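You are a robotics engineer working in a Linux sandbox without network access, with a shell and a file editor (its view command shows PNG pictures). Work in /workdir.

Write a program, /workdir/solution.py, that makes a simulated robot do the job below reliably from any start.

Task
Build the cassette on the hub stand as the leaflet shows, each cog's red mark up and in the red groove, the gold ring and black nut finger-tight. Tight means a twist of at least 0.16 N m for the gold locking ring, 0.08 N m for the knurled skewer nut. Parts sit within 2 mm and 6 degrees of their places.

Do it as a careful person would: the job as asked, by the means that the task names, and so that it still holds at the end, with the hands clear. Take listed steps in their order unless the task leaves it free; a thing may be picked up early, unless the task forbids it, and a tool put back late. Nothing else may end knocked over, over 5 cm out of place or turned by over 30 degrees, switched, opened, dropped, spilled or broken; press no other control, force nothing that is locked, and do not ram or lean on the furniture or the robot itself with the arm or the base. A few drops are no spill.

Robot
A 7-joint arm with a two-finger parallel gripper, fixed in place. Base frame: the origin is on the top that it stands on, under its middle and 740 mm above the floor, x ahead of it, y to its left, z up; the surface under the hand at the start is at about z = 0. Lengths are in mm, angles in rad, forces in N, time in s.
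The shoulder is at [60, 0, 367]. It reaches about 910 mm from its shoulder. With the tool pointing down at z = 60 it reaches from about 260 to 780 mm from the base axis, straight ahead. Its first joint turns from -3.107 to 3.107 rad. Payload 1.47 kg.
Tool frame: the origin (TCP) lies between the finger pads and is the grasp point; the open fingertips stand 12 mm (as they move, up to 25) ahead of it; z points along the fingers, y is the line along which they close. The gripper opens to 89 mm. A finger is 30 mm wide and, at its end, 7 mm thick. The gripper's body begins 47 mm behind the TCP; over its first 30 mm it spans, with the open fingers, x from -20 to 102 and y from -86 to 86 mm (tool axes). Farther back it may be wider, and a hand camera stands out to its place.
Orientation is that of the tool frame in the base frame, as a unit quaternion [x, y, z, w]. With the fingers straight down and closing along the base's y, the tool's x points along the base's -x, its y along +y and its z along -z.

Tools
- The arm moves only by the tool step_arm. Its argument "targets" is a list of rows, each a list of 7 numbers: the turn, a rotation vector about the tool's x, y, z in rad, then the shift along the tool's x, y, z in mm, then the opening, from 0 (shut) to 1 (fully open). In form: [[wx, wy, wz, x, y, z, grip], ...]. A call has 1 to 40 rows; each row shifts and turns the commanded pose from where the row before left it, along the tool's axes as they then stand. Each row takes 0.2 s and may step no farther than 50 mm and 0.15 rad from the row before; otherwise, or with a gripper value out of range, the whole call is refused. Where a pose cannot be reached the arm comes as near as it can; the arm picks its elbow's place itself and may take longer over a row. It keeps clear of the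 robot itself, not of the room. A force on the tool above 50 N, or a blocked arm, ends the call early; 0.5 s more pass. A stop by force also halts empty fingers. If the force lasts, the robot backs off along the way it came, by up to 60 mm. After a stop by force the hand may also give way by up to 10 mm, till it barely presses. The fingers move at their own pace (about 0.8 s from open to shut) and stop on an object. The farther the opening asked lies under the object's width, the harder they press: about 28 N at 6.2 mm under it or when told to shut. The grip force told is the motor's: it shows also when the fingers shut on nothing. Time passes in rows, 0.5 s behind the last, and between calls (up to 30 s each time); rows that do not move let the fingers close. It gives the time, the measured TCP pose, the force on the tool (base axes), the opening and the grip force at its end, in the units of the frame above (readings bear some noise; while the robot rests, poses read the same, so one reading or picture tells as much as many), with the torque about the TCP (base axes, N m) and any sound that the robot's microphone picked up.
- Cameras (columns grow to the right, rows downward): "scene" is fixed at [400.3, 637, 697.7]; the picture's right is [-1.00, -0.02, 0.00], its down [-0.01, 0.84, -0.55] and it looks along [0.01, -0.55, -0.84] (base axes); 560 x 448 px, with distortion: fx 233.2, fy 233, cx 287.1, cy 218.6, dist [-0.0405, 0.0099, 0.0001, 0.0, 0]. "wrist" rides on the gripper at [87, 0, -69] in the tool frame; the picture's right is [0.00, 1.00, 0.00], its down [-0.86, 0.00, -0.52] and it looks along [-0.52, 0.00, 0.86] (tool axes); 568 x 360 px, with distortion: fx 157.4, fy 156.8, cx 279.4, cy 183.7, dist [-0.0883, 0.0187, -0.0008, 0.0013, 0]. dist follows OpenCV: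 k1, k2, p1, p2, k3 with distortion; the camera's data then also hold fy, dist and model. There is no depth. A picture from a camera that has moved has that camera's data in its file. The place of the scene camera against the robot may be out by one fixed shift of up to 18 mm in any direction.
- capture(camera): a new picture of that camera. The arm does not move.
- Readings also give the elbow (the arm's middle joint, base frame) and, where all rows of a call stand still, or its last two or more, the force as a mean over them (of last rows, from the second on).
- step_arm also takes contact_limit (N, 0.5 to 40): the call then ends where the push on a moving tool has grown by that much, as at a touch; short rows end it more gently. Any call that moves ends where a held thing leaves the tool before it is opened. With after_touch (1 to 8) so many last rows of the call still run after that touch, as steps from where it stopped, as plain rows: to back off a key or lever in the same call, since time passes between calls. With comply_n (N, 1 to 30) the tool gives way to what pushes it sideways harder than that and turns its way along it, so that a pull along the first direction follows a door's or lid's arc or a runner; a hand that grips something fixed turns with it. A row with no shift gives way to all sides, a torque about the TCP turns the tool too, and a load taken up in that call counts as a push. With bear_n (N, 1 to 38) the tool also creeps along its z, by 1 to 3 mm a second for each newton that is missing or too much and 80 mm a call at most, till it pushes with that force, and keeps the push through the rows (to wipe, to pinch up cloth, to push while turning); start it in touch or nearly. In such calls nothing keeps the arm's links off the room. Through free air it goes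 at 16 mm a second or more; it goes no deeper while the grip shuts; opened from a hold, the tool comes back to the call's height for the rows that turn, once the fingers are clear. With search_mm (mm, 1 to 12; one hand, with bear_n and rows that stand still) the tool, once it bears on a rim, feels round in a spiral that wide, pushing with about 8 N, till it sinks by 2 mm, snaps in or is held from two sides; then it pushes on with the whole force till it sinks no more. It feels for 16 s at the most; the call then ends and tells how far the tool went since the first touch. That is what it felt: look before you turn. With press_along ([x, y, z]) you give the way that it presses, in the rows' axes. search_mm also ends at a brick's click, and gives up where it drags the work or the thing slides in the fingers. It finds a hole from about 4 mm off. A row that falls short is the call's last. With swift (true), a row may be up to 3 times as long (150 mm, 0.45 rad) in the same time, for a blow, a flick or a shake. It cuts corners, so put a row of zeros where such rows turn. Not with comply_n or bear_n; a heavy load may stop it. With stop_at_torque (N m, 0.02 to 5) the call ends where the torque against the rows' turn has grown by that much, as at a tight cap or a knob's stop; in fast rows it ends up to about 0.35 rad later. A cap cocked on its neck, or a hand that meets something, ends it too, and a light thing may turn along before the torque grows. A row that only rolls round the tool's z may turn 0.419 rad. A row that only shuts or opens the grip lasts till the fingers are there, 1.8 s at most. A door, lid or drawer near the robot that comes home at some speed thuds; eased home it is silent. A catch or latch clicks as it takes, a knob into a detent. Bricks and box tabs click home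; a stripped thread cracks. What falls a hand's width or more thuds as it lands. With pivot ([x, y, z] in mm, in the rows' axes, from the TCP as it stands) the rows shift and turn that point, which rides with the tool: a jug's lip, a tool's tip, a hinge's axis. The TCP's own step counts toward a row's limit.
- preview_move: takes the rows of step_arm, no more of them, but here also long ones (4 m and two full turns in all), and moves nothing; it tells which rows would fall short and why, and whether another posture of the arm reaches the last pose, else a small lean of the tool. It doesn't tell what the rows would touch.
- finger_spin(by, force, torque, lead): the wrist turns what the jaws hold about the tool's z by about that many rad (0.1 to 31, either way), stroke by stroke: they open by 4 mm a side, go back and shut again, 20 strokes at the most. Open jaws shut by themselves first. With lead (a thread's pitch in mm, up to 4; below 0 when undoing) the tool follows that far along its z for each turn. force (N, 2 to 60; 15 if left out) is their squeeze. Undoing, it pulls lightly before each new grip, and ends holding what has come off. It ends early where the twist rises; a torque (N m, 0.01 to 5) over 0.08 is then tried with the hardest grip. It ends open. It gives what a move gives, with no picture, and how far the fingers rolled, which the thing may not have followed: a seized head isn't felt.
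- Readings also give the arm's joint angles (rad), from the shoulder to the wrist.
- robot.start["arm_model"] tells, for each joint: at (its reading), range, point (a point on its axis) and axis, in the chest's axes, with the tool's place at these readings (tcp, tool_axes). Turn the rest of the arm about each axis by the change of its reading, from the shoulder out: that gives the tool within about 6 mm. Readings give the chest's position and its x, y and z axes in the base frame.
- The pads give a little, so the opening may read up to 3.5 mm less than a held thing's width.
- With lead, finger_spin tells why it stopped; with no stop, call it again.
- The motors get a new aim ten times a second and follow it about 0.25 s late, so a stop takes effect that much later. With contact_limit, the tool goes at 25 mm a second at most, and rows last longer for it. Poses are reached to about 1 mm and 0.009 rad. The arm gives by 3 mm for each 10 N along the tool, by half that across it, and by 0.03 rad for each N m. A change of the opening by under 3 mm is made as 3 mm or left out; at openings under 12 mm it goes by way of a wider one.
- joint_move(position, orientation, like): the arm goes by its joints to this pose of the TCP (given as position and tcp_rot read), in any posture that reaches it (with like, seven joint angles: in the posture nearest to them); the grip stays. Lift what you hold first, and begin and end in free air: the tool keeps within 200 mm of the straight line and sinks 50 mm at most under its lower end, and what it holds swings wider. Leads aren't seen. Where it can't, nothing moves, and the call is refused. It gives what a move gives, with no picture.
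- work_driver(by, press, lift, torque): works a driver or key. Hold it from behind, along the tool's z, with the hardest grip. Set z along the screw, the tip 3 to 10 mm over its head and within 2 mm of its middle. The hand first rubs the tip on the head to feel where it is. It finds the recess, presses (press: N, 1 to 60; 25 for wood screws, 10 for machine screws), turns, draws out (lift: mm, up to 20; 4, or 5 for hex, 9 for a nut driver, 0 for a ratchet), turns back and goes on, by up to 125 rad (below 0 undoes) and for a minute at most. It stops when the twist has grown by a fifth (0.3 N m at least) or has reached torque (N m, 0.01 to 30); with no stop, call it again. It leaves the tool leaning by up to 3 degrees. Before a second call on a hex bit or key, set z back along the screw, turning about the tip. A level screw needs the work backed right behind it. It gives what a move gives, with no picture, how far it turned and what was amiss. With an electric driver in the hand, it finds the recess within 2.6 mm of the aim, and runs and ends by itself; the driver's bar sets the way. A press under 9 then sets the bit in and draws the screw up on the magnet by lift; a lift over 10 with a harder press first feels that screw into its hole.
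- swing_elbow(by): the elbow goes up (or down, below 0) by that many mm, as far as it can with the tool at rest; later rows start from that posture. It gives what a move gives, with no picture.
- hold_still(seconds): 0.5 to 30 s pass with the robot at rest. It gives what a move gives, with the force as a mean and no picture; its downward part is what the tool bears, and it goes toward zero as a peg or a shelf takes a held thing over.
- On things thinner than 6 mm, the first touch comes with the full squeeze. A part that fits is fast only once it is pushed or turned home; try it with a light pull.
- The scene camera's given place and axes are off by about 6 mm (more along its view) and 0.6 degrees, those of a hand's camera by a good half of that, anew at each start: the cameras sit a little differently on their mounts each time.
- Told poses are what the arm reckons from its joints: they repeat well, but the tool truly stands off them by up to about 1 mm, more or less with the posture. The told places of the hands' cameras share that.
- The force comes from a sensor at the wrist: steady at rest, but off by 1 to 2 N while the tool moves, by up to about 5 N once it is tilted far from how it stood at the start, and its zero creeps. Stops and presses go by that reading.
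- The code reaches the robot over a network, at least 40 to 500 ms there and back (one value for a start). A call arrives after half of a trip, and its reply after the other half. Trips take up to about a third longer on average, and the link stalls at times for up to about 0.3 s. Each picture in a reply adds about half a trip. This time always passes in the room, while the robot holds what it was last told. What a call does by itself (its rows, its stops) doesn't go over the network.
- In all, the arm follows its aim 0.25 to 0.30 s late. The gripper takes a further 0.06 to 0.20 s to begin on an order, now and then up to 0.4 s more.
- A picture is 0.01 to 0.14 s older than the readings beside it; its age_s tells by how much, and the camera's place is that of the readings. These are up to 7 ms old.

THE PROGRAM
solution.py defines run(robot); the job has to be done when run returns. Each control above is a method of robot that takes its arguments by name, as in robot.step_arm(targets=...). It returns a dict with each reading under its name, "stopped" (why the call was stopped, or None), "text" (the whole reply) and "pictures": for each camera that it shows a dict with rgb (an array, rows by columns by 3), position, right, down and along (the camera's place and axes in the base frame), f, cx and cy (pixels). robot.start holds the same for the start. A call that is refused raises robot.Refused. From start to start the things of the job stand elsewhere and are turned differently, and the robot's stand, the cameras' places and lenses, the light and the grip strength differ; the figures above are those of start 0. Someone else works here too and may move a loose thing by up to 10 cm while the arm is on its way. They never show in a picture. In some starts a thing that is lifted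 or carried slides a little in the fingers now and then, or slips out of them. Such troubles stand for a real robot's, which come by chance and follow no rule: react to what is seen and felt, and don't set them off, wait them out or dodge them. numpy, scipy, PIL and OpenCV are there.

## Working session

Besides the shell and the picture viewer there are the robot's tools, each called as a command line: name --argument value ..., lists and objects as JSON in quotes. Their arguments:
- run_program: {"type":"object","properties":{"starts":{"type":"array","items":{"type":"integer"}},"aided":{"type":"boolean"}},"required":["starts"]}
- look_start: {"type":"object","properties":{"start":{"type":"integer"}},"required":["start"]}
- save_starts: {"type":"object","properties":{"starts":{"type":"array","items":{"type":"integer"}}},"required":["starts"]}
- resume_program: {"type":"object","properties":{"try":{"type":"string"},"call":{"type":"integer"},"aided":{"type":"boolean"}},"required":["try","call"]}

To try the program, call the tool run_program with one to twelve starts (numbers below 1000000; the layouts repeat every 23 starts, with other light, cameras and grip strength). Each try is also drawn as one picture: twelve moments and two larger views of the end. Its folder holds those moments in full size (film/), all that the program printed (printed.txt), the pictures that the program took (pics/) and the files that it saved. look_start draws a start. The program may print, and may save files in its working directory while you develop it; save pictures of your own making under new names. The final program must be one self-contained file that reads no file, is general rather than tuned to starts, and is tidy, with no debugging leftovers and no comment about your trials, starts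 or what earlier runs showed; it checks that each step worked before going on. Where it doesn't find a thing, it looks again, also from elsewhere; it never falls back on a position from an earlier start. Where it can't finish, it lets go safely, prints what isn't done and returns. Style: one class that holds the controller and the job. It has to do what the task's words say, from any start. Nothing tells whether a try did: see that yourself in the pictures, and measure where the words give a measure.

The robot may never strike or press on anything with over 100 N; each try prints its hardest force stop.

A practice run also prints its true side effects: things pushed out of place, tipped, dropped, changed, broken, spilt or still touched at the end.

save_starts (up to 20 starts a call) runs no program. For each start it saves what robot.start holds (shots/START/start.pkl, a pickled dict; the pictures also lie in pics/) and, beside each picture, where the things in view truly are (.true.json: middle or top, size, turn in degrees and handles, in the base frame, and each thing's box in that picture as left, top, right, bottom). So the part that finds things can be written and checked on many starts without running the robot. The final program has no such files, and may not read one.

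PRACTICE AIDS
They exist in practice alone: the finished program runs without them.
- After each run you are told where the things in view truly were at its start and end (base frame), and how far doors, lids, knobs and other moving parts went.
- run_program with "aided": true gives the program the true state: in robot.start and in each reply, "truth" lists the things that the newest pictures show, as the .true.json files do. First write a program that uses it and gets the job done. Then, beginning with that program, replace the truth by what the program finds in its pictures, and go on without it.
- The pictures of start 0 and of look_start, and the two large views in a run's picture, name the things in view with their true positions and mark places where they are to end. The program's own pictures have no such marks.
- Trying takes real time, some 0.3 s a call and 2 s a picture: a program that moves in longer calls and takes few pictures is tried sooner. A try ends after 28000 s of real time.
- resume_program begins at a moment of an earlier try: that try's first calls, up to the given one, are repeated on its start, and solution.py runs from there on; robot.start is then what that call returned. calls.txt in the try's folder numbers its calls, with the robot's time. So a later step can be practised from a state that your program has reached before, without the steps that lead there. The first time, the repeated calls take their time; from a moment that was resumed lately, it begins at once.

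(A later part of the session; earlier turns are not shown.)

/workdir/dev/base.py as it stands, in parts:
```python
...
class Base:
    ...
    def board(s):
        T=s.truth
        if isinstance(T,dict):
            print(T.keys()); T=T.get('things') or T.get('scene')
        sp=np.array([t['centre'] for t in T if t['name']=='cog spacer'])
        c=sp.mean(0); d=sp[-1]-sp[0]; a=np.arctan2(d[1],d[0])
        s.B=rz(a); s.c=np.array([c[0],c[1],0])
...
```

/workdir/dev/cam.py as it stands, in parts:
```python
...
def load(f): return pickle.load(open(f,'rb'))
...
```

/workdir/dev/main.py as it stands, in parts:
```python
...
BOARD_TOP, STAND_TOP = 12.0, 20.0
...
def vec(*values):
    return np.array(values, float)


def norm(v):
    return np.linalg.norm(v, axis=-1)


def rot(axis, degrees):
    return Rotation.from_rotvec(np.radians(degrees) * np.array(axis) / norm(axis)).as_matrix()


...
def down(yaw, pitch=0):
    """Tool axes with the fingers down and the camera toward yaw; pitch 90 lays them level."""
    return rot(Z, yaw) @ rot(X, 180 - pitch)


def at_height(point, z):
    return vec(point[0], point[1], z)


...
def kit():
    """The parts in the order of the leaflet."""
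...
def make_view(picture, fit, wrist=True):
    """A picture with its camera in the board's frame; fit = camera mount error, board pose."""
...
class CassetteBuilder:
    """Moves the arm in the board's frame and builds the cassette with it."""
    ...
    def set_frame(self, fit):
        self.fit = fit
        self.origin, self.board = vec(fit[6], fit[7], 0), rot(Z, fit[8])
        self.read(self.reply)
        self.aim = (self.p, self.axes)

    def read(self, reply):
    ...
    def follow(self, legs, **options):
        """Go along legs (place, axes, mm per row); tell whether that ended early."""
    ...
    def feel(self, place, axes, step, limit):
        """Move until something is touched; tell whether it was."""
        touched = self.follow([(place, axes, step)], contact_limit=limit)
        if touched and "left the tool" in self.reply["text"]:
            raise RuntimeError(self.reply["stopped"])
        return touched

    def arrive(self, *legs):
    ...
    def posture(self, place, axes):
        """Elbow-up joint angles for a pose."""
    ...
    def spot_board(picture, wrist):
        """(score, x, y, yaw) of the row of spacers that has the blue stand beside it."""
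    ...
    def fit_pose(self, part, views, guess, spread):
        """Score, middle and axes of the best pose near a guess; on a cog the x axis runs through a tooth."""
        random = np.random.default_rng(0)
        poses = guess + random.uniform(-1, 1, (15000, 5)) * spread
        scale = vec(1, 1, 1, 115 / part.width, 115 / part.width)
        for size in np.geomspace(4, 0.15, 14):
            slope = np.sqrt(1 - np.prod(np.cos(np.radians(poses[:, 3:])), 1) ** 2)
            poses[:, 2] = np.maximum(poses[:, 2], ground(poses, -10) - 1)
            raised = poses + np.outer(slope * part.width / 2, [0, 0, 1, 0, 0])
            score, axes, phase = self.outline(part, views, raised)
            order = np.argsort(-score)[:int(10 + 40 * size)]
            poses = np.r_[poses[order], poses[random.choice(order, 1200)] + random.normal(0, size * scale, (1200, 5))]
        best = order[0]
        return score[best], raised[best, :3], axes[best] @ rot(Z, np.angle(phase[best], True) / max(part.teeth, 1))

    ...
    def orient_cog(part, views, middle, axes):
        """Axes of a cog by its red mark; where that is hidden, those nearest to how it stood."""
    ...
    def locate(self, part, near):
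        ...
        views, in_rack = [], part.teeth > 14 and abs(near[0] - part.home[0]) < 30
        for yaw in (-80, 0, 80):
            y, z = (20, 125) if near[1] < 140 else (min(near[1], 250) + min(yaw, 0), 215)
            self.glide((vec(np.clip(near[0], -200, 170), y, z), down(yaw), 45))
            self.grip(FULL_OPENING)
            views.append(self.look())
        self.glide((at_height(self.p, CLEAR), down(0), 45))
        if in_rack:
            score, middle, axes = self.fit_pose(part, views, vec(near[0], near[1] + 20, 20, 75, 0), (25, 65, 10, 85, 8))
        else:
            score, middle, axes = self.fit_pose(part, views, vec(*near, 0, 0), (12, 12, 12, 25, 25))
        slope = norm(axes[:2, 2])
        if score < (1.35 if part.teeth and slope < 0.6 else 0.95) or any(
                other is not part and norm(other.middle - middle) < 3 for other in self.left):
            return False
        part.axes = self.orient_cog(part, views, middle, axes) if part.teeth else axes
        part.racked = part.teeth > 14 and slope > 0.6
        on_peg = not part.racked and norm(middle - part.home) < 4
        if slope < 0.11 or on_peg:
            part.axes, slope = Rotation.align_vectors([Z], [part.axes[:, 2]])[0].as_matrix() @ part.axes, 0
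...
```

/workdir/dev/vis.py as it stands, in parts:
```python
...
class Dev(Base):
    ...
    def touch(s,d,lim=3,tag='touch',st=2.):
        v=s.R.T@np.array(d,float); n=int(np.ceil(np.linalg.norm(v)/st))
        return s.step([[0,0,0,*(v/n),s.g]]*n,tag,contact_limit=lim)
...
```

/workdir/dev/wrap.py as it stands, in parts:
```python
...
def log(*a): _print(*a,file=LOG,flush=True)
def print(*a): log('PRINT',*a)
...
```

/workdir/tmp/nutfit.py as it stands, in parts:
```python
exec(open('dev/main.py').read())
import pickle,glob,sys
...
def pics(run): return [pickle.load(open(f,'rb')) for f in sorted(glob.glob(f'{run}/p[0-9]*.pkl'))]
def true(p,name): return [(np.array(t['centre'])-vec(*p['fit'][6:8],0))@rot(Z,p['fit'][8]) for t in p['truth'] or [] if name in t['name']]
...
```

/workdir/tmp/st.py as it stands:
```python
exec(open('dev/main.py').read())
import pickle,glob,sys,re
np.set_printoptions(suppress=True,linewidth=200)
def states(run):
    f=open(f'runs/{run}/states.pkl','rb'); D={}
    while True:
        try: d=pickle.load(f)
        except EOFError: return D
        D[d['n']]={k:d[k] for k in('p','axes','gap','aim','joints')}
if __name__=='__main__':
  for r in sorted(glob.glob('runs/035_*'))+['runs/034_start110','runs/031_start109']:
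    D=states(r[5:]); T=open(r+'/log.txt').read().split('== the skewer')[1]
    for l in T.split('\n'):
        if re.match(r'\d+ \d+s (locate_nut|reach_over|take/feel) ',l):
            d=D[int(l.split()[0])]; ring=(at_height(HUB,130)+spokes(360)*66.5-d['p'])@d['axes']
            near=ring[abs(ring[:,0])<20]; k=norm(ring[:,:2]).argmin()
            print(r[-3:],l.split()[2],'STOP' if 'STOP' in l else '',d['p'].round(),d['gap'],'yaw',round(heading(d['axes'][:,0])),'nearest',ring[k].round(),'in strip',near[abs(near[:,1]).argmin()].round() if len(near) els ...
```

```bash
cd /workdir; grep -n -B6 -A8 "blocked" runs/035_start122/log.txt | cut -c1-230 | head -40; grep -l "blocked" runs/*/log.txt; cat > tmp/t17.py <<'E'
__name__='x'
exec(open('tmp/nutfit.py').read())
class R_:
    class Refused(Exception): pass
out=[]
for n in range(23):
    r=R_(); r.start=pickle.load(open(f'shots/{n}/start.pkl','rb')); b=CassetteBuilder(r)
    found=max(b.spot_board(r.start['pictures'][k],k=='wrist') for k in('scene','wrist'))
    b.set_frame(np.r_[np.zeros(6),found[1:]])
    row=[]
    for part in b.left:
        if part.teeth in (18,21,28):
            distance = norm(at_height(b.origin + b.board @ part.middle, 0))
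            lean=np.interp(distance, (300, 345), (5, 15))
            axes = rot(Y, -lean) @ down(0); place = part.middle - axes[:, 2] * 50
            w=b.origin+b.board@(place-150*axes[:,2]); w2=b.origin+b.board@(place-247*axes[:,2])
            row.append(f'{part.teeth}: d{distance:.0f} l{lean:.0f} w{norm(w[:2]):.0f} {norm(w2[:2]):.0f} q4 {b.posture(place,axes)[3]:.2f}')
    print(n,np.round(found[1:]),*row,sep=' | ')
E
python3 tmp/t17.py
```

```text
216-196 502s withdraw P(0.5 190.9 240.1) e(0.3 -0.2 0.1) F(-1.0 -0.2 -0.4)  g 49.1 
217-197 504s track/jump P(0.3 79.8 259.8)  F(-1.0 -0.5 -0.3)  g 49.1 
218-198 506s track/grip P(0.1 80.2 260.2) e(0.1 0.2 0.2) F(-0.9 -0.2 -0.1)  g 88.7 
219-MOVE (0.04 0.04 -0.02)
220-200 510s track/jump P(0.4 80.4 260.3) e(0.4 0.4 0.3) F(-1.0 -0.1 -0.6)  g 88.7 
221-201 514s reach_over P(-217.6 157.8 121.3) e(0.1 -0.2 0.2) F(-0.5 -0.5 0.0)  g 20.3 
222:202 518s take/feel P(-216.5 156.5 106.9)  F(-0.8 -0.4 -0.1)  g 20.3 STOP stops so far: 1 stopped in row 6: the arm was blocked (arm near the robot's body); =M
223-PRINT Trouble with the 18-tooth cog: the fingers met something beside it
224-203 519s mount/grip P(-216.6 156.4 106.9) e(-0.1 -0.1 0.0) F(-0.8 -0.3 -0.2)  g 20.3  stops so far: 1
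225-204 522s withdraw P(-217.4 156.7 239.5) e(-0.9 0.1 -0.5) F(-0.7 -0.2 -0.1)  g 20.3  stops so far: 1
226-205 524s track/jump P(0.1 79.5 260.2)  F(-0.9 -0.1 -0.5)  g 20.3  stops so far: 1
227-206 526s track/grip P(0.2 80.0 260.2) e(0.2 0.0 0.2) F(-0.9 0.0 -0.3)  g 88.4  stops so far: 1
228-MOVE (-0.06 0.07 -0.03)
229-208 530s track/jump P(0.1 80.4 260.0) e(0.1 0.4 0.0) F(-1.1 -0.1 0.0)  g 88.4  stops so far: 1
230-209 534s find/jump P(0.1 80.3 260.2) e(0.1 0.3 0.2) F(-0.7 -0.2 -0.4)  g 88.4  stops so far: 1
runs/035_start122/log.txt
0 | [493. 254.  41.] | 28: d353 l15 w304 281 q4 2.87 | 21: d340 l14 w293 271 q4 2.86 | 18: d333 l12 w291 270 q4 3.06
1 | [ 555. -240.   -1.] | 28: d357 l15 w305 280 q4 3.10 | 21: d357 l15 w305 280 q4 3.09 | 18: d362 l15 w312 287 q4 3.05
2 | [ 538. -122.   -5.] | 28: d384 l15 w338 317 q4 2.86 | 21: d365 l15 w317 294 q4 2.85 | 18: d351 l15 w301 277 q4 3.10
3 | [ 566. -116.    3.] | 28: d372 l15 w323 300 q4 2.90 | 21: d361 l15 w310 286 q4 3.07 | 18: d356 l15 w304 279 q4 3.09
4 | [502.  92.   1.] | 28: d446 l15 w413 399 q4 2.57 | 21: d413 l15 w377 361 q4 2.69 | 18: d382 l15 w343 325 q4 2.77
5 | [ 541. -187.    4.] | 28: d324 l10 w288 271 q4 3.11 | 21: d323 l10 w288 271 q4 3.11 | 18: d329 l11 w290 271 q4 3.11
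6 | [ 543. -111.   -5.] | 28: d391 l15 w347 326 q4 2.84 | 21: d371 l15 w324 301 q4 2.84 | 18: d357 l15 w307 283 q4 3.07
7 | [495. 310.  50.] | 28: d358 l15 w307 283 q4 2.86 | 21: d351 l15 w300 275 q4 3.01 | 18: d351 l15 w299 274 q4 3.03
8 | [ 564. -263.   -5.] | 28: d380 l15 w329 304 q4 3.03 | 21: d379 l15 w327 302 q4 3.02 | 18: d383 l15 w332 307 q4 2.98
9 | [565. 203.  39.] | 28: d365 l15 w314 289 q4 2.88 | 21: d361 l15 w310 284 q4 3.00 | 18: d364 l15 w312 287 q4 3.03
10 | [571. -44.   3.] | 28: d402 l15 w356 335 q4 2.80 | 21: d384 l15 w336 313 q4 2.80 | 18: d371 l15 w321 297 q4 3.01
11 | [ 557. -178.    4.] | 28: d338 l14 w292 269 q4 3.11 | 21: d337 l13 w291 269 q4 3.11 | 18: d342 l14 w294 270 q4 3.10
12 | [565. -61.  -0.] | 28: d410 l15 w365 344 q4 2.78 | 21: d390 l15 w342 320 q4 2.80 | 18: d374 l15 w325 301 q4 2.78
13 | [ 524. -147.   -6.] | 28: d369 l15 w323 302 q4 2.91 | 21: d351 l15 w302 279 q4 3.09 | 18: d338 l14 w293 271 q4 3.09
14 | [604.  85.  40.] | 28: d319 l9 w288 273 q4 3.11 | 21: d333 l12 w294 275 q4 3.11 | 18: d353 l15 w309 288 q4 2.85
15 | [564. -67.  -0.] | 28: d406 l15 w361 340 q4 2.79 | 21: d387 l15 w339 316 q4 2.80 | 18: d372 l15 w322 298 q4 3.01
16 | [515. -79.   5.] | 28: d327 l11 w292 276 q4 3.08 | 21: d312 l8 w286 274 q4 3.11 | 18: d303 l6 w283 274 q4 3.11
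17 | [539. 143.  39.] | 28: d305 l6 w284 273 q4 3.07 | 21: d305 l6 w284 273 q4 3.09 | 18: d312 l8 w286 273 q4 3.11
18 | [ 583. -152.    3.] | 28: d375 l15 w324 300 q4 3.03 | 21: d369 l15 w317 292 q4 3.05 | 18: d369 l15 w318 293 q4 3.04
19 | [ 553. -223.    1.] | 28: d342 l14 w293 269 q4 3.11 | 21: d344 l15 w293 269 q4 3.11 | 18: d351 l15 w301 277 q4 3.09
20 | [ 544. -201.   -2.] | 28: d353 l15 w303 279 q4 3.11 | 21: d347 l15 w295 270 q4 3.11 | 18: d347 l15 w295 270 q4 3.11
21 | [535. 209.  39.] | 28: d353 l15 w303 279 q4 2.89 | 21: d345 l15 w294 269 q4 3.06 | 18: d343 l15 w293 268 q4 3.08
22 | [ 547. -172.   -5.] | 28: d377 l15 w328 305 q4 2.90 | 21: d364 l15 w313 289 q4 3.06 | 18: d356 l15 w305 280 q4 3.09
```

```bash
cd /workdir; cat > tmp/t18.py <<'E'
__name__='x'
exec(open('tmp/st.py').read())
st=pickle.load(open('shots/7/start.pkl','rb')); print(np.round(st['arm_model']['range'],2).tolist())
for r in sorted(glob.glob('runs/035_*')):
    D=states(r[5:]); T=open(r+'/log.txt').read()
    T=T.split('== the 18-tooth cog')[1].split('==')[0]
    for l in T.split('\n'):
        if re.match(r'\d+ \d+s (take/feel|reach_over) ' if '122' in r else r'\d+ \d+s (take/feel) ',l):
            d=D[int(l.split()[0])]; print(r[-3:],l.split()[:3],d['p'].round(),d['joints'].round(2),d['axes'][:,2].round(2),'STOP' in l)
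E
python3 tmp/t18.py; sed -n 200,203p runs/035_start122/calls.txt | cut -c1-300
```

```text
[[-3.05, 3.05], [-2.02, 2.06], [-3.05, 3.05], [-0.05, 3.16], [-3.05, 3.05], [-1.66, 3.11], [-3.05, 3.05]]
112 ['199', '446s', 'take/feel'] [-216.  159.   98.] [ 0.22 -0.01 -0.35  3.13 -0.09 -0.21 -0.  ] [ 0.23 -0.   -0.97] False
113 ['200', '407s', 'take/feel'] [-216.  158.   98.] [-0.52  0.15  1.06  2.85 -1.73  0.1   1.55] [ 0.23 -0.   -0.97] False
114 ['201', '490s', 'take/feel'] [-217.  158.   97.] [-0.04  0.03  0.04  3.11  0.07 -0.25  0.  ] [ 0.26  0.   -0.97] False
115 ['199', '408s', 'take/feel'] [-217.  157.   98.] [ 0.14  0.11  0.54  2.8  -1.82  0.04  1.75] [ 0.25  0.   -0.97] False
116 ['199', '448s', 'take/feel'] [-218.  158.   97.] [ 1.65 -0.11 -1.92  3.09  0.13 -0.24 -0.39] [ 0.26  0.   -0.97] False
117 ['203', '412s', 'take/feel'] [-217.  158.   98.] [-0.73  0.05  0.64  2.87 -1.85  0.03  1.82] [ 0.24  0.   -0.97] False
118 ['203', '450s', 'take/feel'] [-218.  158.   98.] [-0.04  0.06  0.24  3.06  0.21 -0.23 -0.07] [ 0.26  0.   -0.97] False
119 ['205', '412s', 'take/feel'] [-218.  158.   97.] [ 0.05  0.15  0.7   2.75 -1.32  0.28  1.99] [ 0.26 -0.   -0.97] False
120 ['199', '446s', 'take/feel'] [-211.  158.   99.] [ 0.13 -0.11 -0.26  3.12  0.2  -0.   -0.41] [ 0.13  0.   -0.99] False
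121 ['200', '418s', 'take/feel'] [-218.  158.   98.] [ 0.43  0.07 -0.44  2.81 -2.02 -0.01  2.09] [ 0.26 -0.   -0.97] False
122 ['201', '514s', 'reach_over'] [-218.  158.  121.] [ 0.56 -0.09  0.48  3.04 -0.01 -0.08  0.17] [ 0.26  0.   -0.97] False
122 ['202', '518s', 'take/feel'] [-216.  157.  107.] [ 0.5   0.02  0.35  3.   -0.4  -0.13  0.38] [ 0.24  0.05 -0.97] True
122 ['234', '589s', 'reach_over'] [-217.  170.  118.] [ 0.91 -0.05  0.07  2.87 -1.31  0.22  1.36] [ 0.27 -0.19 -0.94] False
122 ['235', '592s', 'take/feel'] [-218.  165.   95.] [ 0.89  0.08  0.06  2.8  -1.61  0.21  1.64] [ 0.27 -0.19 -0.94] False
122 ['255', '633s', 'reach_over'] [-218.  156.  121.] [ 0.85 -0.07  0.13  3.07 -0.07 -0.15  0.13] [ 0.29  0.03 -0.96] False
122 ['256', '636s', 'take/feel'] [-219.  155.   98.] [ 0.84  0.09  0.19  3.05  0.1  -0.3   0.01] [ 0.29  0.03 -0.96] False
123 ['200', '412s', 'take/feel'] [-218.  158.   98.] [ 1.81 -0.14 -2.08  3.01  0.3  -0.2  -0.52] [ 0.26  0.   -0.97] False
200 510.3 s joint_move
201 514.5 s step_arm
202 517.7 s step_arm
203 519.0 s step_arm
```

```bash
cd /workdir; python3 - <<'E'
s=open('dev/main.py').read()
def rep(a,b,n=1):
    global s
    assert s.count(a)==n,(s.count(a),a)
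    s=s.replace(a,b)
rep('''        touched = self.follow([(place, axes, step)], contact_limit=limit)
        if touched and "left''','''        touched = self.follow([(place, axes, step)], contact_limit=limit)
        if touched and "arm was blocked" in self.reply["text"]:
            # A stretched wrist may hold the arm up without a touch.
            touched = self.follow([(place, axes, step / 2)], contact_limit=limit)
        if touched and "left''')
rep('''        for size in np.geomspace(4, 0.15, 14):
''','''        for size in np.geomspace(4, 0.15, 14):
            poses = np.clip(poses, guess - 1.5 * spread, guess + 1.5 * spread)
''')
rep('''        random = np.random.default_rng(0)
''','''        random, guess, spread = np.random.default_rng(0), vec(*guess), vec(*spread)
''')
rep('''            score, middle, axes = self.fit_pose(part, views, vec(near[0], near[1] + 20, 20, 75, 0), (25, 65, 10, 85, 8))
        else:
            score, middle, axes = self.fit_pose(part, views, vec(*near, 0, 0), (12, 12, 12, 25, 25))
''','''            score, middle, axes = self.fit_pose(part, views, (near[0], near[1] + 20, 20, 75, 0), (25, 65, 10, 85, 8))
            # Upright in its slot, a cog is seen nearly edge on and shows less well.
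            shown, *pose = self.fit_pose(part, views, (*part.home[:2], BOARD_TOP, 90, 0), (5, 1.5, 0.7, 1.3, 0))
            if 1.5 * shown > score:
                score, middle, axes = 1.5 * shown, *pose
        else:
            score, middle, axes = self.fit_pose(part, views, (*near, 0, 0), (12, 12, 12, 25, 25))
''')
open('dev/main.py','w').write(s)
E
cat > tmp/t19.py <<'E'
__name__='x'
exec(open('tmp/nutfit.py').read())
N={16:'sixteen',18:'eighteen',21:'twenty one',24:'twenty four',28:'twenty eight',32:'thirty two'}
C={p.name:p for p in kit()}; B=CassetteBuilder; b=B.__new__(B)
for run in sorted(glob.glob('runs/030_*'))+['runs/035_start122']:
    P=[p for p in pics(run) if p['by']=='locate']
    for i in range(0,len(P),3):
        Q=P[i:i+3]; part=C[Q[0]['tag']]
        if not part.racked or abs(Q[1]['p'][1]-min(part.home[1],250))>12 or abs(Q[1]['p'][0]-part.home[0])>45: continue
        V=[make_view(p['raw'],p['fit']) for p in Q]; near=part.home
        f=b.fit_pose(part, V, (near[0], near[1] + 20, 20, 75, 0), (25, 65, 10, 85, 8))
        h=b.fit_pose(part, V, (*part.home[:2], BOARD_TOP, 90, 0), (5, 1.5, 0.7, 1.3, 0))
        a=b.orient_cog(part,V,*h[1:]); m=-a[:,1]
        T=[c for p in Q for c in true(p,N[part.teeth])]
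        print(run[-3:],part.teeth,'free',f[0].round(2),(f[1]-part.home).round(),'home',(1.5*h[0]).round(2),(h[1]-part.home).round(1),'mark',round(np.degrees(np.arctan2(m[0],m[2]))),'true off',(T[0]-part.home).round() if T else '', 'HOME' if 1.5*h[0]>max(f[0],.95) else '',flush=True)
E
time python3 tmp/t19.py
```

```text
rt1 32 free 2.75 [-10.  28. -55.] home 0.46 [-0.2 -2.1  1.1] mark -150 true off [-10.  29. -56.] 
rt1 32 free 2.73 [ -9.  28. -55.] home 0.43 [-1.6 -2.2  1.1] mark -165 true off [-10.  29. -56.] 
rt1 28 free 1.77 [ 23.  -0. -29.] home 0.57 [-1.3 -2.2 -0.5] mark 15 true off [ 23.  -1. -33.] 
rt1 28 free 1.74 [ 23.  -1. -29.] home 0.57 [-0.8 -2.2  1.5] mark 17 true off [ 23.  -1. -33.] 
rt1 21 free 1.54 [ 22. -37.  -4.] home 0.96 [ 3.5 -0.6  1.5] mark -4 true off [ 22. -37.  -2.] 
rt1 21 free 1.54 [ 22. -36.  -4.] home 1.02 [ 5.2 -0.4  1.5] mark -3 true off [ 23. -36.  -2.] 
t35 32 free 1.67 [ -3. -33.   6.] home 0.41 [-5.5 -0.4  1.1] mark -9 true off [ -2. -33.   6.] 
t35 32 free 1.66 [ -1. -28.   7.] home 0.39 [ 0.8  2.2 -0.9] mark -1 true off [ -1. -28.   9.] 
t35 28 free 1.45 [ -0. -31.   7.] home 0.52 [-3.1  2.2  1.5] mark 37 true off [ -0. -32.   6.] 
t35 28 free 1.43 [ -4.  -0. -27.] home 0.65 [ 5.1 -1.  -0.5] mark 4 true off [ -4.  -2. -33.] 
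t35 24 free 1.05 [-1. -0. -1.] home 1.57 [-0.8 -0.1 -0.8] mark -3 true off [-0. -0. -0.] HOME
t37 32 free 2.56 [ -1.  57. -60.] home 0.62 [-4.6 -2.2  0.6] mark -5 true off [ -1.  57. -61.] 
t37 32 free 2.58 [ -2.  57. -60.] home 0.58 [-4.6 -2.2  1.1] mark -5 true off [ -1.  57. -61.] 
t37 28 free 1.54 [ -1. -31.   5.] home 0.54 [-2.6  2.2  1.5] mark 45 true off [ -1. -31.   6.] 
t37 28 free 1.55 [ -1. -27.   7.] home 0.5 [7.5 1.1 1.5] mark 24 true off [ -1. -27.   8.] 
t37 21 free 1.65 [ -2. -27.   4.] home 0.68 [ 6.7 -2.  -0.5] mark -9 true off [ -2. -27.   6.] 
t37 21 free 1.62 [ -3. -27.   3.] home 0.64 [ 6.9 -1.5 -0.5] mark -9 true off [ -2. -26.   6.] 
rt4 32 free 2.2 [  1.  14. -50.] home 0.29 [-3.5  2.2  1. ] mark -4 true off [  1.  13. -51.] 
rt4 32 free 2.17 [  0.  14. -50.] home 0.3 [-3.9 -2.2 -0.9] mark -7 true off [  1.  13. -51.] 
rt4 28 free 1.53 [ -0. -32.   6.] home 0.58 [0.6 1.  1.5] mark 31 true off [ -1. -32.   6.] 
rt4 28 free 1.58 [ -0.  -0. -29.] home 0.67 [7.5 2.  0.7] mark -29 true off [ -1.  -2. -33.] 
rt4 24 free 1.27 [-1. -1. 15.] home 1.03 [0.7 2.1 1.2] mark 2 true off [-1.  0. 16.] 
rt5 32 free 0.83 [ 23.  81. -52.] home 0.34 [-5.3 -2.2  1.1] mark -7 true off [-35. -43.  -1.] 
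rt5 32 free 0.83 [ 25.  83. -29.] home 0.32 [ 1.4  1.2 -0.9] mark -6 true off [-35. -43.  -1.] 
rt5 28 free 1.55 [ -2. -31.   6.] home 0.53 [-0.4  2.2  1.5] mark 29 true off [ -2. -31.   6.] 
rt5 28 free 1.53 [ -2.  -0. -29.] home 0.65 [7.5 1.9 1.5] mark 16 true off [ -3.  -1. -33.] 
rt5 24 free 0.75 [ 14. -50. -36.] home 0.98 [-0.2 -2.2 -0.8] mark -5 true off [-0. -1. -0.] HOME
rt5 24 free 0.81 [-10.  98. -10.] home 1.02 [-0.  -2.1 -0.8] mark -5 true off [-0. -1. -0.] HOME
rt7 32 free 1.4 [-1.  3. -1.] home 2.06 [-0.7  2.2 -0.9] mark -1 true off [-0.  1. -0.] HOME
rt7 28 free 1.74 [ -2. -31.   5.] home 0.68 [-0.1  1.5  1.1] mark 30 true off [ -3. -31.   6.] 
rt7 28 free 1.62 [ -2. -25.   8.] home 0.84 [ 7.5 -0.6 -0.5] mark 9 true off [ -1. -24.  10.] 
rt7 24 free 1.07 [-10. -23. -18.] home 0.63 [-6.6 -1.9  0.8] mark -63 true off [-33. -44.  -6.] 
rt7 24 free 1.06 [-23. -19. -25.] home 0.71 [-4.  -0.7  0.3] mark -57 true off [-33. -44.  -6.] 
122 18 free 0.94 [ 1.  5. -7.] home 1.21 [ 2.7  0.3 -0.8] mark -9 true off  HOME
122 18 free 0.96 [ 0. -1.  0.] home 1.4 [ 0.2 -0.8  1. ] mark -5 true off  HOME
real	3m35.640s
user	3m43.324s
sys	0m13.415s
```

```bash
cd /workdir
cat dev/main.py dev/wrap.py > solution.py; python3 tmp/fake.py; awk 'length>120' dev/main.py
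```

```text
== spacer 1
PRINT Trouble with spacer 1: its hole is not round the skewer
PRINT Trouble with spacer 1: it is not in sight
PRINT Stopped: spacer 1 could not be fitted. Not done: spacer 1, the 32-tooth cog, spacer 2, the 28-tooth cog, spacer 3,
```

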